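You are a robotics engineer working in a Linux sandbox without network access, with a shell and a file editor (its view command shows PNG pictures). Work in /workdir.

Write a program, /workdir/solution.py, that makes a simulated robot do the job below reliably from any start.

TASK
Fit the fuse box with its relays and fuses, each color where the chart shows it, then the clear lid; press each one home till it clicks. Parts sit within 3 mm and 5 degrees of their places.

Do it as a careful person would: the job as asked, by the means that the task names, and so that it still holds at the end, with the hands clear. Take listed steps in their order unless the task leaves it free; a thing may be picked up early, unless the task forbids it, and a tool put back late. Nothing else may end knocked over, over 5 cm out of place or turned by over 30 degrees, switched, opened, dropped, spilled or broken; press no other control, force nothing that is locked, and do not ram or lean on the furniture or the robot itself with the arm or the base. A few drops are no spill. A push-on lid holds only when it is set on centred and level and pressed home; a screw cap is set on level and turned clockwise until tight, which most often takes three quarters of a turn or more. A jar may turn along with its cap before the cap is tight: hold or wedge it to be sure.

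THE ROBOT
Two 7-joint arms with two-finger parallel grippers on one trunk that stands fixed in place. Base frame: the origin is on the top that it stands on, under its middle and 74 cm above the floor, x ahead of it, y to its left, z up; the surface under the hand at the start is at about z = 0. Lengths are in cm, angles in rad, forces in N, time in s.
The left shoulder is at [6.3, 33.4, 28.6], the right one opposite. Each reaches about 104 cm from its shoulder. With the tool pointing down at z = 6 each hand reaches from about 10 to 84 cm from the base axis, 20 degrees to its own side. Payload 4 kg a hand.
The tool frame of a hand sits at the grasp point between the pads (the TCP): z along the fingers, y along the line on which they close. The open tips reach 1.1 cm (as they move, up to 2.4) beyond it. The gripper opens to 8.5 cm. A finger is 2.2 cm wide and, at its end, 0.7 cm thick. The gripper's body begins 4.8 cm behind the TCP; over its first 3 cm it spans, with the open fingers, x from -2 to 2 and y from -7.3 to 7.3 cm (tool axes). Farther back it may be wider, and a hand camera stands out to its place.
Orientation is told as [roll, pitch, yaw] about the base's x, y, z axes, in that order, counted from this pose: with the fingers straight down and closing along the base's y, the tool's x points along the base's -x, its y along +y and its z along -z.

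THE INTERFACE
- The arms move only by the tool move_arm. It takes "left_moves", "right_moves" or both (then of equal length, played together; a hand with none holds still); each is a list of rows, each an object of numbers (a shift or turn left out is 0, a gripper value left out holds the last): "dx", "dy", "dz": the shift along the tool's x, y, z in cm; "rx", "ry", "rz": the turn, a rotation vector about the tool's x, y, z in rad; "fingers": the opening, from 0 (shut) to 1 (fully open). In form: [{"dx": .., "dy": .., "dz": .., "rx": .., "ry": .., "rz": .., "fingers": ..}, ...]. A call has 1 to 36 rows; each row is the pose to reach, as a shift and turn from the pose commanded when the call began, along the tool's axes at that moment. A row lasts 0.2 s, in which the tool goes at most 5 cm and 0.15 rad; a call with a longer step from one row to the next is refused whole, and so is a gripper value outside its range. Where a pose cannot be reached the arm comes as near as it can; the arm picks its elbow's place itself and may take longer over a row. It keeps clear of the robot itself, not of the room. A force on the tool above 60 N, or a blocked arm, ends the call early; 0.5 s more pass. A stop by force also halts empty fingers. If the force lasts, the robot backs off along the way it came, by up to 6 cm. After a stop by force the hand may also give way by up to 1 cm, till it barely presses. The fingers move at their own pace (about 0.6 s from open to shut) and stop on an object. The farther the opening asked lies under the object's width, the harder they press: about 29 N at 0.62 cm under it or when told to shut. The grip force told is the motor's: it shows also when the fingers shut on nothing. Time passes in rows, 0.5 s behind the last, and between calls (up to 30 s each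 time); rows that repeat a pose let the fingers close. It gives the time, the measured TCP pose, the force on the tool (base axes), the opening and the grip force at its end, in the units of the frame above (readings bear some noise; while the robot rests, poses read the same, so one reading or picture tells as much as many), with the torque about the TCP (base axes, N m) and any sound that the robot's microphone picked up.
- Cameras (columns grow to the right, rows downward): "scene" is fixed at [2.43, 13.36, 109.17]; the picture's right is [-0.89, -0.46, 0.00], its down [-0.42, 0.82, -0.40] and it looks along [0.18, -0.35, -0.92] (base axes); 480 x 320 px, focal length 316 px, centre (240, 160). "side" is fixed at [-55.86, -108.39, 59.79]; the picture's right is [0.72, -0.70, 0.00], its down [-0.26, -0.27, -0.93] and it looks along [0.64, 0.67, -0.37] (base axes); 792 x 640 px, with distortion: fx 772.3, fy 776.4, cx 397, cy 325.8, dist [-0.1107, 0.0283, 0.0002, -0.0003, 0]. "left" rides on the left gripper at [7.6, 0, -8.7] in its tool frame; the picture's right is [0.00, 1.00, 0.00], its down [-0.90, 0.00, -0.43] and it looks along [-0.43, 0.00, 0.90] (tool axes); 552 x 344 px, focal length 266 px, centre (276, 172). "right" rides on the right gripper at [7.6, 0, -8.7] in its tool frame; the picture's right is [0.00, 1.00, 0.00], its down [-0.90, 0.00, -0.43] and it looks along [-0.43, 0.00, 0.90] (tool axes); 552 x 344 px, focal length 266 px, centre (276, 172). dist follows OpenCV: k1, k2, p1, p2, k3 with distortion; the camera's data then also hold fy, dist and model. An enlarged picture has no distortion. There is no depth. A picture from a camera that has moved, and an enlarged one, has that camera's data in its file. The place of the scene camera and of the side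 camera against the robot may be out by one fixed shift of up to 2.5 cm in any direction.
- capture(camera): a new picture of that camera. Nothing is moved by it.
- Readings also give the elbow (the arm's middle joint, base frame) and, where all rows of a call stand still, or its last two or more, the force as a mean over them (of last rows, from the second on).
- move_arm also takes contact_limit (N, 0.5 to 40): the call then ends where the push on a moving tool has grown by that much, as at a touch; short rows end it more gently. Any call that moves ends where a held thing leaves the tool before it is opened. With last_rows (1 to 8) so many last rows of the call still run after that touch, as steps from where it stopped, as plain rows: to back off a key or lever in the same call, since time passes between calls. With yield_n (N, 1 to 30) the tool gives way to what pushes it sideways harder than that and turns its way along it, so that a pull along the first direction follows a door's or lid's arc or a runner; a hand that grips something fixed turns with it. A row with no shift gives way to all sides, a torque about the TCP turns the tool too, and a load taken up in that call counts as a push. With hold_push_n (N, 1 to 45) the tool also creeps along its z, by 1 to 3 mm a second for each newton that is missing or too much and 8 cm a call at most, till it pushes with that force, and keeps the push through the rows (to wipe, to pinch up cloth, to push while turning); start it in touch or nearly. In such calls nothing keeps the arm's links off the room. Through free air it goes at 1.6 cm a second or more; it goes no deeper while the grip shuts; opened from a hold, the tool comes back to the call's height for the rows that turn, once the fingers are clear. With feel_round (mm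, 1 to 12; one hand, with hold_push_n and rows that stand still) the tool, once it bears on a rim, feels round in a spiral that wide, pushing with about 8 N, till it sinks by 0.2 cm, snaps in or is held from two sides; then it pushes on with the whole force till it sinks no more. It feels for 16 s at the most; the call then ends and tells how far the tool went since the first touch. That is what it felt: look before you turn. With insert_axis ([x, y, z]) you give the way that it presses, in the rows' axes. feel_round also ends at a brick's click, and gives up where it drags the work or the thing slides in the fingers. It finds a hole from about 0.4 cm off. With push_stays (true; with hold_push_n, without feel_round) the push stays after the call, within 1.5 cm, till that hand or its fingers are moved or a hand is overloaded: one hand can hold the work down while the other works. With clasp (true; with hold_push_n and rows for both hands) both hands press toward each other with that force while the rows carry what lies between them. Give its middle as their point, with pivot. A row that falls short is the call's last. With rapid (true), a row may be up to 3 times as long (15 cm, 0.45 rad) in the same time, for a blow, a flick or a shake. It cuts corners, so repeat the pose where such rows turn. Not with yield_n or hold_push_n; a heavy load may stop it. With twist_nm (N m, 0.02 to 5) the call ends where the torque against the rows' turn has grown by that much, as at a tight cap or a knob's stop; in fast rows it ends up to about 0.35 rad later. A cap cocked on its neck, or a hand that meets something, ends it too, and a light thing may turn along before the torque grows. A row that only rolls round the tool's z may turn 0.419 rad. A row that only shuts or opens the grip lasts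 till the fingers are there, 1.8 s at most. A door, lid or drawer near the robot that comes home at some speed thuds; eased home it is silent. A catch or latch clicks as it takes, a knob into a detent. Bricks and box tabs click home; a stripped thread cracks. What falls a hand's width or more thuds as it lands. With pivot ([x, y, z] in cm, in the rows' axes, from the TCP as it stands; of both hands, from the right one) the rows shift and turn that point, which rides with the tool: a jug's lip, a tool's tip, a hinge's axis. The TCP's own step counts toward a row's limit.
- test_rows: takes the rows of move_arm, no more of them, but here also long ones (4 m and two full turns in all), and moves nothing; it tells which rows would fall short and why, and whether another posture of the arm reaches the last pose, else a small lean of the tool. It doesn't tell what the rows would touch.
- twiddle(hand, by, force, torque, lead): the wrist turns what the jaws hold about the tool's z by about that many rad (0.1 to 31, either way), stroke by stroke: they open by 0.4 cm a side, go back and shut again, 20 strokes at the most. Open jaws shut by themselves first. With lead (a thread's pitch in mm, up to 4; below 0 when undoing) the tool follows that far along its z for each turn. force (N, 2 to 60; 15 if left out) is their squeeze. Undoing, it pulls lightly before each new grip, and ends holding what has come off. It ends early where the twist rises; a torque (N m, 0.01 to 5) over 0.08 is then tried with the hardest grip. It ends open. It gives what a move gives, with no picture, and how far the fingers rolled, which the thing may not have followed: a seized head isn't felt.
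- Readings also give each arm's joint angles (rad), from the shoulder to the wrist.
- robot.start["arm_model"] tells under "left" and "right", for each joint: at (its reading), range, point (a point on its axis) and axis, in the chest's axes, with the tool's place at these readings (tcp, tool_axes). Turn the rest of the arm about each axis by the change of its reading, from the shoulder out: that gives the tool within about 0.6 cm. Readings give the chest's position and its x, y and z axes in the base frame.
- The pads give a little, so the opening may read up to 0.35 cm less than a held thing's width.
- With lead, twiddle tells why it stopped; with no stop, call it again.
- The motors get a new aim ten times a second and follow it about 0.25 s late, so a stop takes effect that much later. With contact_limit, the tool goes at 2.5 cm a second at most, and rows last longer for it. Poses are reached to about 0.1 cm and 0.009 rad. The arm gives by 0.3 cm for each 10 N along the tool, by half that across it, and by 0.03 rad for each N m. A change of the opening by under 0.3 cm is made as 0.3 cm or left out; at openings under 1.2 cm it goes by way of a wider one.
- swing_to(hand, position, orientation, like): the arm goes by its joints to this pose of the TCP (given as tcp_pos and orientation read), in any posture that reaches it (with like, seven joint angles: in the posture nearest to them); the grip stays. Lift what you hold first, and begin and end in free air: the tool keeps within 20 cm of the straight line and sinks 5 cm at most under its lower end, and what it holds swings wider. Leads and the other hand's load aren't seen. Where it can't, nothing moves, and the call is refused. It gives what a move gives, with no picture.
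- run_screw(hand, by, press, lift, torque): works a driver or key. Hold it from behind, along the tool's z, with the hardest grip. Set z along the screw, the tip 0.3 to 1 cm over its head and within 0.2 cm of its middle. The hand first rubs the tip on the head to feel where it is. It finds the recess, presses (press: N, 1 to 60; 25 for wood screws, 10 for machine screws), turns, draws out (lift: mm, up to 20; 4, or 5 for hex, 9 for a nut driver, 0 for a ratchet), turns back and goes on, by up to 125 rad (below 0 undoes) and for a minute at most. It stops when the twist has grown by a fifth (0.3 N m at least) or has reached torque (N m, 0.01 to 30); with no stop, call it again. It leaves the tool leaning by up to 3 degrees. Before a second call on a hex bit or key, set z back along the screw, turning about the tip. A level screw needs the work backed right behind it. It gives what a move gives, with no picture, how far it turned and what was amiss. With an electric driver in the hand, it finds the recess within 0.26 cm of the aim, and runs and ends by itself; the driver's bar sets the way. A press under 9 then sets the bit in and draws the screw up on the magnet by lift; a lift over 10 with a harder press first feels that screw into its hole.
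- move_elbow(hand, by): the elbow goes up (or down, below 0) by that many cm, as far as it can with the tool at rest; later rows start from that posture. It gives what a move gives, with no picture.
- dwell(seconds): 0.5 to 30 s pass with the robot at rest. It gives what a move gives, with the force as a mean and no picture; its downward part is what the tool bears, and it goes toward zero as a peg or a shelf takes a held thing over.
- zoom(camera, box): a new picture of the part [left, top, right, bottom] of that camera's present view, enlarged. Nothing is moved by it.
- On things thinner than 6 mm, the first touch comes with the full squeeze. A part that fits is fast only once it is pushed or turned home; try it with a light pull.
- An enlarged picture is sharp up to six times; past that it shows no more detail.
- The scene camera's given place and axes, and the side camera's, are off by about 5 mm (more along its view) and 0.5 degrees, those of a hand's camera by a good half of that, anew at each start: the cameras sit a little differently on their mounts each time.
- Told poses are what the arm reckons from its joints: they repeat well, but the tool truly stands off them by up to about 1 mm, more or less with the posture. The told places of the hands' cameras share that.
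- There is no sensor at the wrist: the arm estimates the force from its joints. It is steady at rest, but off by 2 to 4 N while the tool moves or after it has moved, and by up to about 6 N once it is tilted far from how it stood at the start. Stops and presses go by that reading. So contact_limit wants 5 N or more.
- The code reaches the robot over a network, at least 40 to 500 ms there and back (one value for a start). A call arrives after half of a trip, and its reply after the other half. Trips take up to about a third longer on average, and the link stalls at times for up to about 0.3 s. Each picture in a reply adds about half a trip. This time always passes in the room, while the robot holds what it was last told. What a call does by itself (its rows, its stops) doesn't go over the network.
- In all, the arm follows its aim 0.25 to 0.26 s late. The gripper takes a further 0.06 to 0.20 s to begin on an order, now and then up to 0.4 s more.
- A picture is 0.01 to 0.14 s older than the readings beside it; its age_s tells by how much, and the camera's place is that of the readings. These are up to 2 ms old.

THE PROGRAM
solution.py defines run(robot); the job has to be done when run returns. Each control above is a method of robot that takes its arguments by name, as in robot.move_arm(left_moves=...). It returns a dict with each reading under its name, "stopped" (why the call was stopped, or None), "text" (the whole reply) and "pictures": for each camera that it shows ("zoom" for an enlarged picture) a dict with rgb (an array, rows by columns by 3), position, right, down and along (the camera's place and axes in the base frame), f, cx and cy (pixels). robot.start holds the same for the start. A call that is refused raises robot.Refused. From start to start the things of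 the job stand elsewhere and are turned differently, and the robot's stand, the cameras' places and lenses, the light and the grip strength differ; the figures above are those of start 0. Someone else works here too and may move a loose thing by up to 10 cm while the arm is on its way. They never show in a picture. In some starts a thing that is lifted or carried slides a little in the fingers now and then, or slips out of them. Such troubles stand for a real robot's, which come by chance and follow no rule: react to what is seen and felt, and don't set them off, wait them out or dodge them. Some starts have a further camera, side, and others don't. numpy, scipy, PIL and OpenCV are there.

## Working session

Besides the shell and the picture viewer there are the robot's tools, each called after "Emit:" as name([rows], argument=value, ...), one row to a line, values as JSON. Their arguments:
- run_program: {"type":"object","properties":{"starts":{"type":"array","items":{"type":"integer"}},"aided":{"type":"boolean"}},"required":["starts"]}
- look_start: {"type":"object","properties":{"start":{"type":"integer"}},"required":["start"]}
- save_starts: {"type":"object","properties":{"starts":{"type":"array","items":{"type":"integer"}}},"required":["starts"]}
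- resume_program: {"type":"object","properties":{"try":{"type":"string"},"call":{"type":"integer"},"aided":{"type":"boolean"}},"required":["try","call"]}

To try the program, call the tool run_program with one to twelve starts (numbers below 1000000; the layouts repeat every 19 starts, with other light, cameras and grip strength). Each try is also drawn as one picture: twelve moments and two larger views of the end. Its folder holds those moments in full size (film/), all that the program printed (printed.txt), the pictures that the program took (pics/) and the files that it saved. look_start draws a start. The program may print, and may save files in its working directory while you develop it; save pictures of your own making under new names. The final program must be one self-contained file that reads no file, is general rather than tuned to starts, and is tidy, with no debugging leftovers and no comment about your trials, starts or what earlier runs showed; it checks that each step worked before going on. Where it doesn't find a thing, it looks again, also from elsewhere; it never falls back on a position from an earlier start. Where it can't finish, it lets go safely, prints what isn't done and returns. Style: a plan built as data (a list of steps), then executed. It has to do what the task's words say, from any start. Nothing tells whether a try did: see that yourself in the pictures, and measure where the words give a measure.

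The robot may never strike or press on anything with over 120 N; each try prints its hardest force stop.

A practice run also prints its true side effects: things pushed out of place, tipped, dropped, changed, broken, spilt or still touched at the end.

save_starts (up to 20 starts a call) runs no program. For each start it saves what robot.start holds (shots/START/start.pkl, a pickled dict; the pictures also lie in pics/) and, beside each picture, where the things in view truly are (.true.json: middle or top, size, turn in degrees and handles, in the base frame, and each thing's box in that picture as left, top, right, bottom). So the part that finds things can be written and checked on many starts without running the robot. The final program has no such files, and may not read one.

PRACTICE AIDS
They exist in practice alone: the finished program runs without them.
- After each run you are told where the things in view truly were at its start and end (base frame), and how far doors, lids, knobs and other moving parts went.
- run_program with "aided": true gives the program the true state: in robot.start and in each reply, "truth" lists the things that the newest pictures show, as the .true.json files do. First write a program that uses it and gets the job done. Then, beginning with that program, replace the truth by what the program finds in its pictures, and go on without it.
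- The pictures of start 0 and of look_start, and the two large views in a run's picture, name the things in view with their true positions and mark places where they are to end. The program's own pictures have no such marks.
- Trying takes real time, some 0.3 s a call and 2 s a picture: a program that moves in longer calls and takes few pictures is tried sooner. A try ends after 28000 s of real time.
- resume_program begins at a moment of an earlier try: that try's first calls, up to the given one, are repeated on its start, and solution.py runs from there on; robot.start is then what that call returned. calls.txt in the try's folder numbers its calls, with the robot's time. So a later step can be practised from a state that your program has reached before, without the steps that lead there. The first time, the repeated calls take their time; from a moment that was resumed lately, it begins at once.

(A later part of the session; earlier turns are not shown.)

Emit:
run_program(starts=[111,112,113,114,115,116,117,118,119,120,121,122])

```text
start 111: the program ran to its end; ended at 1838 s after 782 calls; force stops 0; side effects: none; picture: runs/028_start111/film.png
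truly, at the start (base frame, cm): green fuse middle [12.4, -8.4, 0.7], turned 60.0 degrees; pink fuse middle [0.8, -26.5, 0.7], turned 30.0 degrees; red fuse middle [25.8, -52.8, 0.7], turned 123.0 degrees; blue fuse middle [15.6, -31.0, 0.7], turned -5.0 degrees; yellow fuse middle [13.0, -36.6, 0.7], turned -34.0 degrees; blue fuse middle [24.0, -34.9, 0.7], turned -145.0 degrees; pink fuse middle [32.7, -25.1, 0.7], turned 82.0 degrees; yellow fuse middle [36.5, -11.5, 0.7], turned 37.0 degrees; red fuse middle [26.7, -47.4, 0.7], turned -178.0 degrees; green fuse middle [13.5, -21.7, 0.7], turned 12.0 degrees; gray relay middle [18.4, 17.1, 1.2], turned -164.0 degrees; orange relay middle [20.1, 39.5, 1.2], turned -1.0 degrees; white relay middle [3.9, 15.7, 1.2], turned 3.0 degrees; gray relay middle [12.0, -15.7, 1.2], turned -86.0 degrees; clear lid middle [40.4, 24.3, 2.9], turned 149.0 degrees; fuse chart middle [58.5, -12.3, 13.3], turned -104.0 degrees
truly, at the end (base frame, cm): green fuse middle [23.8, -0.8, 4.2], turned -90.0 degrees; pink fuse middle [19.4, -4.4, 4.2], turned -90.0 degrees; red fuse middle [19.4, -11.6, 4.2], turned -90.0 degrees; blue fuse middle [23.8, -11.6, 4.2], turned -90.0 degrees; yellow fuse middle [19.4, -8.0, 4.2], turned -90.0 degrees; blue fuse middle [19.4, -0.8, 4.2], turned -90.0 degrees; pink fuse middle [23.8, -4.4, 4.2], turned -90.0 degrees; yellow fuse middle [23.8, -15.2, 4.2], turned -90.0 degrees; red fuse middle [23.8, -8.0, 4.2], turned -90.0 degrees; green fuse middle [19.4, -15.2, 4.2], turned -91.0 degrees; gray relay middle [28.5, -15.2, 4.8], turned -90.0 degrees; orange relay middle [28.5, -5.6, 4.9], turned -90.0 degrees; white relay middle [28.5, -10.4, 4.8], turned -90.0 degrees; gray relay middle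 [28.5, -0.8, 4.8], turned -90.0 degrees; clear lid middle [24.0, -8.0, 6.2], turned 90.0 degrees
fit socket 4: the fingers did not close on the gray relay
fit socket 4: the gray relay is not where it was
All parts and the lid have clicked home.

start 112: the program ran to its end; ended at 2015 s after 814 calls; force stops 0; side effects: none; picture: runs/028_start112/film.png
truly, at the start (base frame, cm): green fuse middle [45.1, -39.6, 0.7], turned 176.0 degrees; pink fuse middle [35.3, -16.3, 0.7], turned -137.0 degrees; red fuse middle [22.3, 17.3, 0.7], turned -29.0 degrees; blue fuse middle [36.9, -25.2, 0.7], turned -16.0 degrees; yellow fuse middle [37.4, -11.1, 0.7], turned -162.0 degrees; blue fuse middle [30.5, -25.7, 0.7], turned 125.0 degrees; pink fuse middle [15.9, -33.8, 0.7], turned 143.0 degrees; yellow fuse middle [22.3, -27.9, 0.7], turned -120.0 degrees; red fuse middle [44.5, -3.3, 0.7], turned -21.0 degrees; green fuse middle [11.7, -5.5, 0.7], turned 149.0 degrees; gray relay middle [8.6, 23.8, 1.2], turned -129.0 degrees; orange relay middle [19.0, -6.1, 1.2], turned 7.0 degrees; white relay middle [32.8, 49.1, 1.2], turned 134.0 degrees; gray relay middle [39.4, -1.7, 1.2], turned -50.0 degrees; clear lid middle [45.0, 27.2, 2.9], turned -122.0 degrees; fuse chart middle [62.4, -11.1, 13.3], turned -74.0 degrees
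truly, at the end (base frame, cm): green fuse middle [24.4, -5.2, 4.2], turned -90.0 degrees; pink fuse middle [28.8, 5.6, 4.2], turned -90.0 degrees; red fuse middle [24.4, -1.6, 4.2], turned -90.0 degrees; blue fuse middle [24.4, 9.2, 4.2], turned -90.0 degrees; yellow fuse middle [28.8, -5.2, 4.2], turned -90.0 degrees; blue fuse middle [28.8, -1.6, 4.2], turned -90.0 degrees; pink fuse middle [24.4, 5.6, 4.2], turned -89.0 degrees; yellow fuse middle [24.4, 2.0, 4.2], turned -90.0 degrees; red fuse middle [28.8, 2.0, 4.2], turned -90.0 degrees; green fuse middle [28.8, 9.2, 4.2], turned -90.0 degrees; gray relay middle [33.5, -5.2, 4.8], turned -90.0 degrees; orange relay middle [33.5, 4.4, 4.8], turned -90.0 degrees; white relay middle [33.5, -0.4, 4.8], turned -90.0 degrees; gray relay middle [33.5, 9.2, 4.8], turned -90.0 degrees; clear lid middle [29.0, 2.0, 6.2], turned -90.0 degrees
fit socket 2: the orange relay is not as it was
fit socket 2: the orange relay is not as it was
fit the lid: the lid is not where it was
All parts and the lid have clicked home.

start 113: the program ran to its end; ended at 1769 s after 760 calls; force stops 0; side effects: none; picture: runs/028_start113/film.png
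truly, at the start (base frame, cm): green fuse middle [31.7, -25.6, 0.7], turned -28.0 degrees; pink fuse middle [27.4, -10.3, 0.7], turned 4.0 degrees; red fuse middle [17.2, 20.9, 0.7], turned -33.0 degrees; blue fuse middle [24.5, -33.5, 0.7], turned -100.0 degrees; yellow fuse middle [38.7, 3.9, 0.7], turned -53.0 degrees; blue fuse middle [21.8, -9.1, 0.7], turned 138.0 degrees; pink fuse middle [45.0, -2.4, 0.7], turned -96.0 degrees; yellow fuse middle [46.3, 2.9, 0.7], turned -18.0 degrees; red fuse middle [40.6, 9.2, 0.7], turned 16.0 degrees; green fuse middle [21.0, -26.2, 0.7], turned 22.0 degrees; gray relay middle [20.3, 49.1, 1.2], turned 92.0 degrees; orange relay middle [16.6, 42.9, 1.2], turned 85.0 degrees; white relay middle [20.2, 28.5, 1.2], turned -157.0 degrees; gray relay middle [27.4, 52.9, 1.2], turned -117.0 degrees; clear lid middle [36.7, 31.6, 2.9], turned -106.0 degrees; fuse chart middle [60.2, 3.3, 13.3], turned -92.0 degrees
truly, at the end (base frame, cm): green fuse middle [28.8, 14.2, 4.2], turned -91.0 degrees; pink fuse middle [28.8, 10.6, 4.2], turned -90.0 degrees; red fuse middle [24.4, 3.4, 4.2], turned -90.0 degrees; blue fuse middle [24.4, 14.2, 4.2], turned -90.0 degrees; yellow fuse middle [28.8, -0.2, 4.2], turned -90.0 degrees; blue fuse middle [28.8, 3.4, 4.2], turned -90.0 degrees; pink fuse middle [24.4, 10.6, 4.2], turned -90.0 degrees; yellow fuse middle [24.4, 7.0, 4.2], turned -90.0 degrees; red fuse middle [28.8, 7.0, 4.2], turned -90.0 degrees; green fuse middle [24.4, -0.2, 4.2], turned -90.0 degrees; gray relay middle [33.5, 14.2, 4.8], turned -90.0 degrees; orange relay middle [33.5, 9.4, 4.8], turned -90.0 degrees; white relay middle [33.6, 4.7, 4.9], turned -90.0 degrees; gray relay middle [33.5, -0.2,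 4.8], turned -90.0 degrees; clear lid middle [29.0, 7.0, 6.2], turned -90.0 degrees
All parts and the lid have clicked home.

start 114: the program ran to its end; ended at 2446 s after 1017 calls; force stops 0; side effects: none; picture: runs/028_start114/film.png
truly, at the start (base frame, cm): green fuse middle [32.4, -30.2, 0.7], turned 127.0 degrees; pink fuse middle [36.0, -22.3, 0.7], turned 175.0 degrees; red fuse middle [19.4, -8.3, 0.7], turned 96.0 degrees; blue fuse middle [16.9, -57.3, 0.7], turned -128.0 degrees; yellow fuse middle [14.9, -0.5, 0.7], turned 38.0 degrees; blue fuse middle [44.5, -45.3, 0.7], turned 147.0 degrees; pink fuse middle [19.2, -27.3, 0.7], turned -5.0 degrees; yellow fuse middle [34.5, -42.2, 0.7], turned -2.0 degrees; red fuse middle [39.7, -11.1, 0.7], turned -45.0 degrees; green fuse middle [45.0, -17.7, 0.7], turned -94.0 degrees; gray relay middle [15.7, 4.9, 1.2], turned -90.0 degrees; orange relay middle [11.6, -14.3, 1.2], turned -142.0 degrees; white relay middle [18.9, 13.4, 1.2], turned 20.0 degrees; gray relay middle [41.9, 2.4, 1.2], turned -59.0 degrees; clear lid middle [35.7, 22.1, 2.9], turned -107.0 degrees; fuse chart middle [60.1, -12.9, 13.3], turned -94.0 degrees
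truly, at the end (base frame, cm): green fuse middle [24.4, -15.2, 4.2], turned -90.0 degrees; pink fuse middle [28.8, -4.4, 4.2], turned -89.0 degrees; red fuse middle [28.8, -8.0, 4.2], turned -90.0 degrees; blue fuse middle [24.4, -0.8, 4.2], turned -90.0 degrees; yellow fuse middle [28.8, -15.2, 4.2], turned -90.0 degrees; blue fuse middle [28.8, -11.6, 4.2], turned 90.0 degrees; pink fuse middle [24.4, -4.4, 4.2], turned -90.0 degrees; yellow fuse middle [24.4, -8.0, 4.2], turned -90.0 degrees; red fuse middle [24.4, -11.6, 4.2], turned -90.0 degrees; green fuse middle [28.8, -0.8, 4.2], turned -90.0 degrees; gray relay middle [33.5, -15.2, 4.8], turned -90.0 degrees; orange relay middle [33.5, -5.6, 4.8], turned -90.0 degrees; white relay middle [33.5, -10.4, 4.8], turned -90.0 degrees; gray relay middle [33.5, -0.8, 4.8], turned -90.0 degrees; clear lid middle [29.0, -8.0, 6.2], turned -90.0 degrees
fit socket 8: the left hand did not get there: stopped (left hand): the held thing left the tool; the commanded pose is now the measured one
fit socket 8: the left hand did not get there: stopped (left hand): the held thing left the tool; the commanded pose is now the measured one
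fit socket 8: the right hand did not get there: stopped (right hand): the held thing left the tool; the commanded pose is now the measured one
fit socket 8: the left hand did not get there: stopped in row 5 (left hand): the held thing left the tool; the commanded pose is now the measured one
fit socket 10: the right hand did not get there: stopped (right hand): the held thing left the tool; the commanded pose is now the measured one
fit socket 13: the right hand did not get there: stopped (right hand): the held thing left the tool; the commanded pose is now the measured one
All parts and the lid have clicked home.

start 115: the program ran to its end; ended at 1878 s after 860 calls; force stops 0; side effects: none; picture: runs/028_start115/film.png
truly, at the start (base frame, cm): green fuse middle [24.0, -48.6, 0.7], turned -20.0 degrees; pink fuse middle [2.3, -21.5, 0.7], turned -64.0 degrees; red fuse middle [28.9, -27.5, 0.7], turned 75.0 degrees; blue fuse middle [40.5, -47.6, 0.7], turned 118.0 degrees; yellow fuse middle [14.8, -20.4, 0.7], turned -116.0 degrees; blue fuse middle [32.8, -34.9, 0.7], turned 170.0 degrees; pink fuse middle [19.6, -36.4, 0.7], turned 43.0 degrees; yellow fuse middle [34.7, -10.6, 0.7], turned 177.0 degrees; red fuse middle [20.9, -41.7, 0.7], turned -61.0 degrees; green fuse middle [31.1, -54.9, 0.7], turned 69.0 degrees; gray relay middle [2.3, 17.6, 1.2], turned 20.0 degrees; orange relay middle [12.1, -15.2, 1.2], turned -30.0 degrees; white relay middle [17.0, 21.9, 1.2], turned 124.0 degrees; gray relay middle [7.1, 8.0, 1.2], turned -105.0 degrees; clear lid middle [39.6, 17.2, 2.9], turned -95.0 degrees; fuse chart middle [48.2, -17.8, 13.3], turned -93.0 degrees
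truly, at the end (base frame, cm): green fuse middle [23.8, -0.8, 4.2], turned 90.0 degrees; pink fuse middle [23.8, -4.4, 4.2], turned -90.0 degrees; red fuse middle [23.8, -8.0, 4.2], turned -90.0 degrees; blue fuse middle [19.4, -0.8, 4.2], turned -90.0 degrees; yellow fuse middle [19.4, -8.0, 4.2], turned -90.0 degrees; blue fuse middle [23.8, -11.6, 4.2], turned -90.0 degrees; pink fuse middle [19.4, -4.4, 4.2], turned -89.0 degrees; yellow fuse middle [23.8, -15.2, 4.2], turned -90.0 degrees; red fuse middle [19.4, -11.6, 4.2], turned -90.0 degrees; green fuse middle [19.4, -15.2, 4.2], turned -90.0 degrees; gray relay middle [28.5, -15.2, 4.8], turned -90.0 degrees; orange relay middle [28.5, -5.6, 4.8], turned -90.0 degrees; white relay middle [28.5, -10.4, 4.8], turned -90.0 degrees; gray relay middle [28.5, -0.8, 4.8], turned -90.0 degrees; clear lid middle [24.0, -8.0, 6.2], turned 90.0 degrees
fit socket 5: the right hand did not get there: stopped in row 11 (right hand): the held thing left the tool; the commanded pose is now the measured one
fit socket 10: the fingers did not close on the blue fuse
fit socket 10: the blue fuse is not where it was
All parts and the lid have clicked home.

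start 116: the program ran to its end; ended at 2149 s after 911 calls; force stops 0; side effects: none; picture: runs/028_start116/film.png
truly, at the start (base frame, cm): green fuse middle [28.4, -20.7, 0.7], turned -114.0 degrees; pink fuse middle [31.7, -2.0, 0.7], turned 110.0 degrees; red fuse middle [1.8, -23.5, 0.7], turned -37.0 degrees; blue fuse middle [21.6, -20.8, 0.7], turned -23.0 degrees; yellow fuse middle [29.7, 27.9, 0.7], turned 55.0 degrees; blue fuse middle [13.3, 0.2, 0.7], turned 152.0 degrees; pink fuse middle [33.1, 11.7, 0.7], turned -83.0 degrees; yellow fuse middle [26.2, -7.1, 0.7], turned 169.0 degrees; red fuse middle [9.3, 5.3, 0.7], turned 157.0 degrees; green fuse middle [5.0, -7.5, 0.7], turned -30.0 degrees; gray relay middle [23.3, 36.1, 1.2], turned -16.0 degrees; orange relay middle [6.7, 50.1, 1.2], turned 42.0 degrees; white relay middle [32.3, 35.5, 1.2], turned -101.0 degrees; gray relay middle [7.0, 11.2, 1.2], turned 166.0 degrees; clear lid middle [40.4, 53.1, 2.9], turned 57.0 degrees; fuse chart middle [51.1, 11.0, 13.3], turned -84.0 degrees
truly, at the end (base frame, cm): green fuse middle [14.4, 9.8, 4.2], turned -90.0 degrees; pink fuse middle [14.4, 20.6, 4.2], turned 90.0 degrees; red fuse middle [18.8, 17.0, 4.2], turned -89.0 degrees; blue fuse middle [14.4, 24.2, 4.2], turned -89.0 degrees; yellow fuse middle [18.8, 9.8, 4.2], turned -90.0 degrees; blue fuse middle [18.8, 13.4, 4.2], turned -90.0 degrees; pink fuse middle [18.8, 20.6, 4.2], turned -90.0 degrees; yellow fuse middle [14.4, 17.0, 4.2], turned -90.0 degrees; red fuse middle [14.4, 13.4, 4.2], turned -90.0 degrees; green fuse middle [18.8, 24.2, 4.2], turned -89.0 degrees; gray relay middle [23.5, 9.8, 4.8], turned -90.0 degrees; orange relay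 middle [23.5, 19.4, 4.8], turned -90.0 degrees; white relay middle [23.5, 14.6, 4.8], turned -90.0 degrees; gray relay middle [23.5, 24.2, 4.8], turned -90.0 degrees; clear lid middle [19.0, 17.0, 6.2], turned 90.0 degrees
fit socket 4: the fingers did not close on the gray relay
fit socket 4: the gray relay is not where it was
fit socket 11: the right hand did not get there: stopped (right hand): the held thing left the tool; the commanded pose is now the measured one
All parts and the lid have clicked home.

start 117: the program ran to its end; ended at 1838 s after 839 calls; force stops 0; side effects: none; picture: runs/028_start117/film.png
truly, at the start (base frame, cm): green fuse middle [29.0, 22.5, 0.7], turned -57.0 degrees; pink fuse middle [33.6, 8.5, 0.7], turned 22.0 degrees; red fuse middle [10.2, 5.5, 0.7], turned 149.0 degrees; blue fuse middle [12.0, 22.5, 0.7], turned -121.0 degrees; yellow fuse middle [43.4, -4.4, 0.7], turned 114.0 degrees; blue fuse middle [67.9, 12.7, 0.7], turned 153.0 degrees; pink fuse middle [11.6, -2.7, 0.7], turned -152.0 degrees; yellow fuse middle [29.2, 10.6, 0.7], turned 37.0 degrees; red fuse middle [38.4, 24.2, 0.7], turned -114.0 degrees; green fuse middle [17.8, -2.1, 0.7], turned 113.0 degrees; gray relay middle [66.9, -0.9, 1.2], turned 62.0 degrees; orange relay middle [74.7, 15.6, 1.2], turned -85.0 degrees; white relay middle [72.8, 28.6, 1.2], turned -161.0 degrees; gray relay middle [53.8, -3.7, 1.2], turned 79.0 degrees; clear lid middle [82.4, -14.2, 2.9], turned -101.0 degrees; fuse chart middle [46.8, -21.1, 13.3], turned 180.0 degrees
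truly, at the end (base frame, cm): green fuse middle [59.2, 6.2, 4.2], turned -180.0 degrees; pink fuse middle [55.6, 6.2, 4.2], turned -180.0 degrees; red fuse middle [48.4, 10.6, 4.2], turned -180.0 degrees; blue fuse middle [59.2, 10.6, 4.2], turned 180.0 degrees; yellow fuse middle [44.8, 6.2, 4.2], turned 180.0 degrees; blue fuse middle [48.4, 6.2, 4.2], turned 180.0 degrees; pink fuse middle [55.6, 10.6, 4.2], turned 180.0 degrees; yellow fuse middle [52.0, 10.6, 4.2], turned -180.0 degrees; red fuse middle [52.0, 6.2, 4.2], turned -180.0 degrees; green fuse middle [44.8, 10.6, 4.2], turned -180.0 degrees; gray relay middle [44.8, 1.5, 4.8], turned 180.0 degrees; orange relay middle [54.4, 1.5, 4.8], turned 180.0 degrees; white relay middle [49.6, 1.5, 4.8], turned 180.0 degrees; gray relay middle [59.2, 1.5, 4.8], turned -180.0 degrees; clear lid middle [52.0, 6.0, 6.2], turned 0.0 degrees
fit socket 1: the fingers met something above the gray relay
fit socket 4: the fingers did not close on the gray relay
fit socket 4: the gray relay is not where it was
All parts and the lid have clicked home.

start 118: the program ran to its end; ended at 1906 s after 807 calls; force stops 0; side effects: none; picture: runs/028_start118/film.png
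truly, at the start (base frame, cm): green fuse middle [16.0, 16.9, 0.7], turned 54.0 degrees; pink fuse middle [26.0, -3.8, 0.7], turned 96.0 degrees; red fuse middle [14.3, 6.8, 0.7], turned -2.0 degrees; blue fuse middle [39.4, -16.1, 0.7], turned -16.0 degrees; yellow fuse middle [23.3, 12.5, 0.7], turned -110.0 degrees; blue fuse middle [39.1, 4.8, 0.7], turned -50.0 degrees; pink fuse middle [40.3, 10.2, 0.7], turned 110.0 degrees; yellow fuse middle [18.5, 10.6, 0.7], turned 92.0 degrees; red fuse middle [34.0, -6.3, 0.7], turned 48.0 degrees; green fuse middle [28.6, -21.5, 0.7], turned 86.0 degrees; gray relay middle [22.7, 49.5, 1.2], turned 125.0 degrees; orange relay middle [12.4, 64.5, 1.2], turned 141.0 degrees; white relay middle [16.8, 27.0, 1.2], turned 34.0 degrees; gray relay middle [25.8, 61.6, 1.2], turned -53.0 degrees; clear lid middle [50.3, 61.1, 2.9], turned -124.0 degrees; fuse chart middle [58.7, 22.6, 13.3], turned -88.0 degrees
truly, at the end (base frame, cm): green fuse middle [28.8, 34.2, 4.2], turned -90.0 degrees; pink fuse middle [24.4, 30.6, 4.2], turned -90.0 degrees; red fuse middle [28.8, 27.0, 4.2], turned -90.0 degrees; blue fuse middle [24.4, 34.2, 4.2], turned -90.0 degrees; yellow fuse middle [28.8, 19.8, 4.2], turned -90.0 degrees; blue fuse middle [28.8, 23.4, 4.2], turned 90.0 degrees; pink fuse middle [28.8, 30.6, 4.2], turned -89.0 degrees; yellow fuse middle [24.4, 27.0, 4.2], turned -90.0 degrees; red fuse middle [24.4, 23.4, 4.2], turned -90.0 degrees; green fuse middle [24.4, 19.8, 4.2], turned -90.0 degrees; gray relay middle [33.5, 34.2, 4.8], turned -90.0 degrees; orange relay middle [33.5, 29.4, 4.8], turned -90.0 degrees; white relay middle [33.5, 24.6, 4.8], turned -90.0 degrees; gray relay middle [33.5, 19.8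, 4.8], turned -90.0 degrees; clear lid middle [29.0, 27.0, 6.2], turned -90.0 degrees; cork gasket middle [24.0, -68.0, 1.8], turned -90.0 degrees
fit socket 3: the white relay is not as it was
fit socket 3: the white relay is not as it was
fit socket 3: the white relay is not as it was
fit socket 6: the fingers did not close on the pink fuse
fit socket 6: the pink fuse is not where it was
All parts and the lid have clicked home.

start 119: the program ran to its end; ended at 1686 s after 737 calls; force stops 0; side effects: none; picture: runs/028_start119/film.png
truly, at the start (base frame, cm): green fuse middle [14.0, 6.9, 0.7], turned -70.0 degrees; pink fuse middle [38.8, 12.8, 0.7], turned -61.0 degrees; red fuse middle [33.7, 12.7, 0.7], turned 171.0 degrees; blue fuse middle [15.0, -7.9, 0.7], turned 144.0 degrees; yellow fuse middle [15.7, 0.2, 0.7], turned 100.0 degrees; blue fuse middle [34.9, 1.6, 0.7], turned 25.0 degrees; pink fuse middle [52.2, 15.7, 0.7], turned -97.0 degrees; yellow fuse middle [34.4, -11.7, 0.7], turned 86.0 degrees; red fuse middle [62.1, 17.8, 0.7], turned 84.0 degrees; green fuse middle [26.3, 3.7, 0.7], turned -38.0 degrees; gray relay middle [61.2, 32.4, 1.2], turned -101.0 degrees; orange relay middle [88.1, 12.5, 1.2], turned 178.0 degrees; white relay middle [90.1, -5.6, 1.2], turned 122.0 degrees; gray relay middle [89.5, 19.9, 1.2], turned 31.0 degrees; clear lid middle [76.3, 2.2, 2.9], turned -93.0 degrees; fuse chart middle [46.2, -28.6, 13.3], turned 168.0 degrees
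truly, at the end (base frame, cm): green fuse middle [44.8, 10.6, 4.2], turned 180.0 degrees; pink fuse middle [55.6, 10.6, 4.2], turned -180.0 degrees; red fuse middle [48.4, 10.6, 4.2], turned -179.0 degrees; blue fuse middle [59.2, 10.6, 4.2], turned 180.0 degrees; yellow fuse middle [52.0, 10.6, 4.2], turned -180.0 degrees; blue fuse middle [48.4, 6.2, 4.2], turned 180.0 degrees; pink fuse middle [55.6, 6.2, 4.2], turned 180.0 degrees; yellow fuse middle [44.8, 6.2, 4.2], turned 180.0 degrees; red fuse middle [52.0, 6.2, 4.2], turned 180.0 degrees; green fuse middle [59.2, 6.2, 4.2], turned -180.0 degrees; gray relay middle [59.2, 1.5, 4.8], turned 180.0 degrees; orange relay middle [54.4, 1.5, 4.8], turned 180.0 degrees; white relay middle [49.6, 1.5, 4.8], turned 180.0 degrees; gray relay middle [44.8, 1.5, 4.8], turned -180.0 degrees; clear lid middle [52.0, 6.0, 6.2], turned 180.0 degrees
All parts and the lid have clicked home.

start 120: the program ran to its end; ended at 1923 s after 902 calls; force stops 0; side effects: none; picture: runs/028_start120/film.png
truly, at the start (base frame, cm): green fuse middle [15.7, -11.3, 0.7], turned 131.0 degrees; pink fuse middle [26.0, -14.7, 0.7], turned -15.0 degrees; red fuse middle [4.3, -9.5, 0.7], turned -83.0 degrees; blue fuse middle [22.1, -26.9, 0.7], turned -170.0 degrees; yellow fuse middle [25.0, -19.5, 0.7], turned 65.0 degrees; blue fuse middle [7.2, 12.0, 0.7], turned -69.0 degrees; pink fuse middle [31.3, -33.9, 0.7], turned -166.0 degrees; yellow fuse middle [-1.5, -11.1, 0.7], turned -118.0 degrees; red fuse middle [36.2, 0.1, 0.7], turned -179.0 degrees; green fuse middle [33.1, -17.6, 0.7], turned -148.0 degrees; gray relay middle [32.1, 16.6, 1.2], turned 60.0 degrees; orange relay middle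 [13.9, 11.5, 1.2], turned 98.0 degrees; white relay middle [6.5, 20.0, 1.2], turned -15.0 degrees; gray relay middle [13.6, 2.7, 1.2], turned -16.0 degrees; clear lid middle [43.0, 33.6, 2.9], turned 144.0 degrees; fuse chart middle [54.5, -9.0, 13.3], turned -76.0 degrees
truly, at the end (base frame, cm): green fuse middle [23.8, 9.2, 4.2], turned -90.0 degrees; pink fuse middle [23.8, 5.6, 4.2], turned 90.0 degrees; red fuse middle [19.4, -1.6, 4.2], turned -90.0 degrees; blue fuse middle [19.4, 9.2, 4.2], turned -90.0 degrees; yellow fuse middle [23.8, -5.2, 4.2], turned -90.0 degrees; blue fuse middle [23.8, -1.6, 4.2], turned -90.0 degrees; pink fuse middle [19.4, 5.6, 4.2], turned -90.0 degrees; yellow fuse middle [19.4, 2.0, 4.2], turned -90.0 degrees; red fuse middle [23.8, 2.0, 4.2], turned -90.0 degrees; green fuse middle [19.4, -5.2, 4.2], turned -90.0 degrees; gray relay middle [28.5, -5.2, 4.8], turned -90.0 degrees; orange relay middle [28.5, 4.4, 4.8], turned -90.0 degrees; white relay middle [28.5, -0.4, 4.8], turned -90.0 degrees; gray relay middle [28.5, 9.2, 4.8], turned -90.0 degrees; clear lid middle [24.0, 2.0, 6.2], turned 90.0 degrees
fit socket 3: the fingers did not close on the white relay
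fit socket 3: the white relay is not where it was
fit socket 6: the left hand did not get there: stopped (left hand): the held thing left the tool; the commanded pose is now the measured one
fit socket 6: the pink fuse is not as it was
All parts and the lid have clicked home.

start 121: the program ran to its end; ended at 1694 s after 749 calls; force stops 0; side effects: none; picture: runs/028_start121/film.png
truly, at the start (base frame, cm): green fuse middle [20.7, -52.0, 0.7], turned 83.0 degrees; pink fuse middle [32.2, -27.6, 0.7], turned 6.0 degrees; red fuse middle [27.7, -37.4, 0.7], turned -61.0 degrees; blue fuse middle [23.6, -30.4, 0.7], turned 96.0 degrees; yellow fuse middle [37.1, -30.7, 0.7], turned -84.0 degrees; blue fuse middle [7.2, -46.3, 0.7], turned 99.0 degrees; pink fuse middle [39.6, -45.9, 0.7], turned -27.0 degrees; yellow fuse middle [6.3, -17.6, 0.7], turned 3.0 degrees; red fuse middle [14.7, -40.0, 0.7], turned -61.0 degrees; green fuse middle [17.7, -21.8, 0.7], turned 100.0 degrees; gray relay middle [32.8, 8.6, 1.2], turned -127.0 degrees; orange relay middle [39.4, -10.5, 1.2], turned -137.0 degrees; white relay middle [36.6, -0.7, 1.2], turned 144.0 degrees; gray relay middle [3.1, 10.1, 1.2], turned -15.0 degrees; clear lid middle [48.7, 26.3, 2.9], turned 11.0 degrees; fuse chart middle [57.9, -14.0, 13.3], turned -104.0 degrees
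truly, at the end (base frame, cm): green fuse middle [19.4, -15.2, 4.2], turned -90.0 degrees; pink fuse middle [23.8, -4.4, 4.2], turned -90.0 degrees; red fuse middle [23.8, -8.0, 4.2], turned -90.0 degrees; blue fuse middle [23.8, -11.6, 4.2], turned -90.0 degrees; yellow fuse middle [19.4, -8.0, 4.2], turned -90.0 degrees; blue fuse middle [19.4, -0.8, 4.2], turned -90.0 degrees; pink fuse middle [19.4, -4.4, 4.2], turned -90.0 degrees; yellow fuse middle [23.8, -15.2, 4.2], turned -90.0 degrees; red fuse middle [19.4, -11.6, 4.2], turned -90.0 degrees; green fuse middle [23.8, -0.8, 4.2], turned -90.0 degrees; gray relay middle [28.5, -0.8, 4.8], turned -90.0 degrees; orange relay middle [28.5, -5.6, 4.8], turned -90.0 degrees; white relay middle [28.5, -10.4, 4.8], turned -90.0 degrees; gray relay middle [28.5, -15.2, 4.8], turned -90.0 degrees; clear lid middle [24.0, -8.0, 6.2], turned -90.0 degrees
All parts and the lid have clicked home.

start 122: the program ran to its end; ended at 2108 s after 1147 calls; force stops 0; side effects: none; picture: runs/028_start122/film.png
truly, at the start (base frame, cm): green fuse middle [37.2, 30.6, 0.7], turned 176.0 degrees; pink fuse middle [29.3, -8.3, 0.7], turned 58.0 degrees; red fuse middle [1.0, 7.7, 0.7], turned 74.0 degrees; blue fuse middle [46.2, -7.6, 0.7], turned -84.0 degrees; yellow fuse middle [64.1, -3.1, 0.7], turned 90.0 degrees; blue fuse middle [36.6, -0.6, 0.7], turned -113.0 degrees; pink fuse middle [49.2, 22.2, 0.7], turned -139.0 degrees; yellow fuse middle [53.5, 27.9, 0.7], turned -179.0 degrees; red fuse middle [31.2, 11.8, 0.7], turned 138.0 degrees; green fuse middle [32.3, 5.5, 0.7], turned -80.0 degrees; gray relay middle [91.2, 17.3, 1.2], turned -176.0 degrees; orange relay middle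 [52.4, -8.5, 1.2], turned 84.0 degrees; white relay middle [57.8, 23.1, 1.2], turned 14.0 degrees; gray relay middle [74.8, 7.0, 1.2], turned -119.0 degrees; clear lid middle [82.3, -9.5, 2.9], turned -38.0 degrees; fuse chart middle [40.8, -27.0, 13.3], turned -178.0 degrees
truly, at the end (base frame, cm): green fuse middle [44.8, 10.6, 4.2], turned 180.0 degrees; pink fuse middle [55.6, 10.6, 4.2], turned -180.0 degrees; red fuse middle [48.4, 10.6, 4.2], turned -180.0 degrees; blue fuse middle [48.4, 6.2, 4.2], turned 180.0 degrees; yellow fuse middle [44.8, 6.2, 4.2], turned 0.0 degrees; blue fuse middle [59.2, 10.6, 4.2], turned -180.0 degrees; pink fuse middle [55.6, 6.2, 4.2], turned 0.0 degrees; yellow fuse middle [52.0, 10.6, 4.2], turned -180.0 degrees; red fuse middle [52.0, 6.2, 4.2], turned -179.0 degrees; green fuse middle [59.2, 6.2, 4.2], turned -179.0 degrees; gray relay middle [44.8, 1.5, 4.8], turned -180.0 degrees; orange relay middle [54.4, 1.5, 4.8], turned -180.0 degrees; white relay middle [49.6, 1.5, 4.8], turned 180.0 degrees; gray relay middle [59.2, 1.5, 4.8], turned -180.0 degrees; clear lid middle [52.0, 6.0, 6.2], turned -180.0 degrees; fuse chart middle [40.8, -27.0, 13.3], turned -178.0 degrees
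fit socket 4: the fingers did not close on the gray relay
fit socket 4: the gray relay is not where it was
fit socket 6: the left hand did not get there: stopped in row 11 (left hand): the held thing left the tool; the commanded pose is now the measured one
fit socket 9: the left hand did not get there: stopped in row 10 (left hand): the held thing left the tool; the commanded pose is now the measured one
fit socket 9: the left hand did not get there: stopped (left hand): the held thing left the tool; the commanded pose is now the measured one
fit socket 9: the right hand did not get there: stopped (right hand): the held thing left the tool; the commanded pose is now the measured one
fit socket 12: the left hand did not get there: stopped (left hand): the held thing left the tool; the commanded pose is now the measured one
fit socket 13: the left hand did not get there: it fell short
fit socket 13: the red fuse is not as it was
fit the lid: the left hand did not get there: stopped in row 7 (left hand): the held thing left the tool; the commanded pose is now the measured one
fit the lid: the left hand did not get there: stopped (left hand): the held thing left the tool; the commanded pose is now the measured one
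All parts and the lid have clicked home.
```

```bash
cd /workdir && ls -la && wc -l solution.py && python3 lint.py && cat mk && md5sum solution.py && grep -n -i -E "truth|debug|open\(|imwrite|save|pickle" solution.py | head
```

```text
total 988
drwxr-xr-x  14 agent agent   4096 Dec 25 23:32 .
drwxr-xr-x  22 root  root    4096 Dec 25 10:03 ..
-rw-r--r--   1 agent agent    199 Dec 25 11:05 both.sh
-rw-r--r--   1 agent agent   1651 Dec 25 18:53 both.txt
drwxr-xr-x   2 agent agent   4096 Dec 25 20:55 dev
-rw-r--r--   1 agent agent   2866 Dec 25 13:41 e1.py
-rw-r--r--   1 agent agent   4286 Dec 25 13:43 e2.py
-rw-r--r--   1 agent agent   5302 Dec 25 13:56 e3.py
-rw-r--r--   1 agent agent   3766 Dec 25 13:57 e4.py
-rw-r--r--   1 agent agent   8446 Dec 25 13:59 e5.py
-rw-r--r--   1 agent agent   5485 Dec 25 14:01 e6.py
-rw-r--r--   1 agent agent   1879 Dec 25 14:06 e7.py
-rw-r--r--   1 agent agent    466 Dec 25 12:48 ed.py
-rw-r--r--   1 agent agent 368761 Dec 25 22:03 gw.pkl
-rw-r--r--   1 agent agent  14161 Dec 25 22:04 gw2.pkl
-rw-r--r--   1 agent agent   1113 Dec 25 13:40 ins.py
-rw-r--r--   1 agent agent   1204 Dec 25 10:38 ld.py
-rw-r--r--   1 agent agent   1302 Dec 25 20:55 lint.py
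-rwxr-xr-x   1 agent agent    498 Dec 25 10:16 m.py
-rwxr-xr-x   1 agent agent    279 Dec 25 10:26 mk
-rw-r--r--   1 agent agent    872 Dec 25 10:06 mont.py
-rw-r--r--   1 agent agent    984 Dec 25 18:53 o1.txt
-rw-r--r--   1 agent agent   1081 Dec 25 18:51 o2.txt
-rw-r--r--   1 agent agent    770 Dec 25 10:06 ov.py
-rw-r--r--   1 agent agent  24129 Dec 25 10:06 ov.txt
drwxr-xr-x   2 agent agent   4096 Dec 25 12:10 pics
-rwxr-xr-x   1 agent agent    569 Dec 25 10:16 pk.py
-rw-r--r--   1 agent agent    276 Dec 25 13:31 rep.sh
-rw-r--r--   1 agent agent  65234 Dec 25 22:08 rp.pkl
drwxr-xr-x 103 agent agent   4096 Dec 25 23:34 runs
drwxr-xr-x  21 agent agent   4096 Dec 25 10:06 shots
-rw-r--r--   1 agent agent 111908 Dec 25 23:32 solution.py
drwxr-xr-x   2 agent agent   4096 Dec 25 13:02 src
drwxr-xr-x   2 agent agent   4096 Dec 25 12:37 src_bak1
drwxr-xr-x   2 agent agent   4096 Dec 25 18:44 src_bak2
drwxr-xr-x   2 agent agent   4096 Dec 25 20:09 src_bak3
drwxr-xr-x   2 agent agent   4096 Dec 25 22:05 src_bak4
drwxr-xr-x   2 agent agent   4096 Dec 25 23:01 src_final1
drwxr-xr-x   2 agent agent   4096 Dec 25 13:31 src_ok1
drwxr-xr-x   3 agent agent   4096 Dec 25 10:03 start0
-rw-r--r--   1 agent agent    488 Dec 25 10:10 t1.py
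-rw-r--r--   1 agent agent   1653 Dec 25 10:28 t10.py
-rw-r--r--   1 agent agent    376 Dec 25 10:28 t11.py
-rw-r--r--   1 agent agent    779 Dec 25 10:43 t12.py
-rw-r--r--   1 agent agent    436 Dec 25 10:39 t13.py
-rw-r--r--   1 agent agent   1311 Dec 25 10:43 t14.py
-rw-r--r--   1 agent agent    605 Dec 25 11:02 t15.py
-rw-r--r--   1 agent agent   3684 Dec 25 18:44 t16.py
-rw-r--r--   1 agent agent   1066 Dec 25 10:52 t17.py
-rw-r--r--   1 agent agent    719 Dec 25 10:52 t18.py
-rw-r--r--   1 agent agent    854 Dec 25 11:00 t19.py
-rw-r--r--   1 agent agent   1412 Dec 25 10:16 t2.py
-rw-r--r--   1 agent agent    323 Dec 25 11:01 t20.py
-rw-r--r--   1 agent agent    584 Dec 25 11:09 t21.py
-rw-r--r--   1 agent agent    922 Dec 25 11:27 t22.py
-rw-r--r--   1 agent agent    669 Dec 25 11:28 t23.py
-rw-r--r--   1 agent agent    705 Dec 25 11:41 t24.py
-rw-r--r--   1 agent agent    420 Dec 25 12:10 t25.py
-rw-r--r--   1 agent agent    785 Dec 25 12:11 t26.py
-rw-r--r--   1 agent agent    787 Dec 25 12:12 t27.py
-rw-r--r--   1 agent agent    477 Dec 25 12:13 t28.py
-rw-r--r--   1 agent agent    515 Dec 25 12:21 t29.py
-rw-r--r--   1 agent agent   1112 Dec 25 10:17 t3.py
-rw-r--r--   1 agent agent    353 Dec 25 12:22 t30.py
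-rw-r--r--   1 agent agent   1232 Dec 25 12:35 t31.py
-rw-r--r--   1 agent agent    435 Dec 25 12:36 t32.py
-rw-r--r--   1 agent agent    490 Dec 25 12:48 t33.py
-rw-r--r--   1 agent agent   1009 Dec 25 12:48 t34.py
-rw-r--r--   1 agent agent   1073 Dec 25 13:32 t35.py
-rw-r--r--   1 agent agent   2423 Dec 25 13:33 t36.py
-rw-r--r--   1 agent agent    718 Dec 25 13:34 t37.py
-rw-r--r--   1 agent agent    777 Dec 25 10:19 t4.py
-rw-r--r--   1 agent agent   1171 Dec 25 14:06 t40.py
-rw-r--r--   1 agent agent    615 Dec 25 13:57 t41.py
-rw-r--r--   1 agent agent   1549 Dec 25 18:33 t42.py
-rw-r--r--   1 agent agent    749 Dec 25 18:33 t43.py
-rw-r--r--   1 agent agent    935 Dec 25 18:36 t44.py
-rw-r--r--   1 agent agent   1037 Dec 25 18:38 t45.py
-rw-r--r--   1 agent agent    938 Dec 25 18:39 t46.py
-rw-r--r--   1 agent agent    843 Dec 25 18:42 t47.py
-rw-r--r--   1 agent agent   1180 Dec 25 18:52 t48.py
-rw-r--r--   1 agent agent   1263 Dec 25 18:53 t49.py
-rw-r--r--   1 agent agent    769 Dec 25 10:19 t5.py
-rw-r--r--   1 agent agent    513 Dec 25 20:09 t50.py
-rw-r--r--   1 agent agent    392 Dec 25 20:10 t51.py
-rw-r--r--   1 agent agent   1211 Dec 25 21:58 t52.py
-rw-r--r--   1 agent agent   1785 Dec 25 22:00 t53.py
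-rw-r--r--   1 agent agent   1297 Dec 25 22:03 t54.py
-rw-r--r--   1 agent agent   1237 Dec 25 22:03 t55.py
-rw-r--r--   1 agent agent   2621 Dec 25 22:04 t56.py
-rw-r--r--   1 agent agent    903 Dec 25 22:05 t57.py
-rw-r--r--   1 agent agent   1487 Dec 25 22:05 t58.py
-rw-r--r--   1 agent agent   1593 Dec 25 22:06 t59.py
-rw-r--r--   1 agent agent   1780 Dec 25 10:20 t6.py
-rw-r--r--   1 agent agent    561 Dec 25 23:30 t60.py
-rw-r--r--   1 agent agent    742 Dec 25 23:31 t61.py
-rw-r--r--   1 agent agent    609 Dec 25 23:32 t62.py
-rw-r--r--   1 agent agent   1311 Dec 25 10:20 t7.py
-rw-r--r--   1 agent agent    789 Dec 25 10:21 t8.py
-rw-r--r--   1 agent agent   1012 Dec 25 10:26 t9.py
-rw-r--r--   1 agent agent    681 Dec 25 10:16 u.py
2215 solution.py
unused run
unused __str__
#!/bin/bash
cd /workdir; python3 - "$@" <<'P'
import sys,glob
parts=[open(f).read().strip('\n') for f in sorted(glob.glob('src/*.py'))+sys.argv[1:]]
open('solution.py','w').write('\n\n\n'.join(parts)+'\n')
P
python3 -c "import ast;ast.parse(open('/workdir/solution.py').read())"
4519ac9fc43edfb3b1e03af0d0fe0962  solution.py
```

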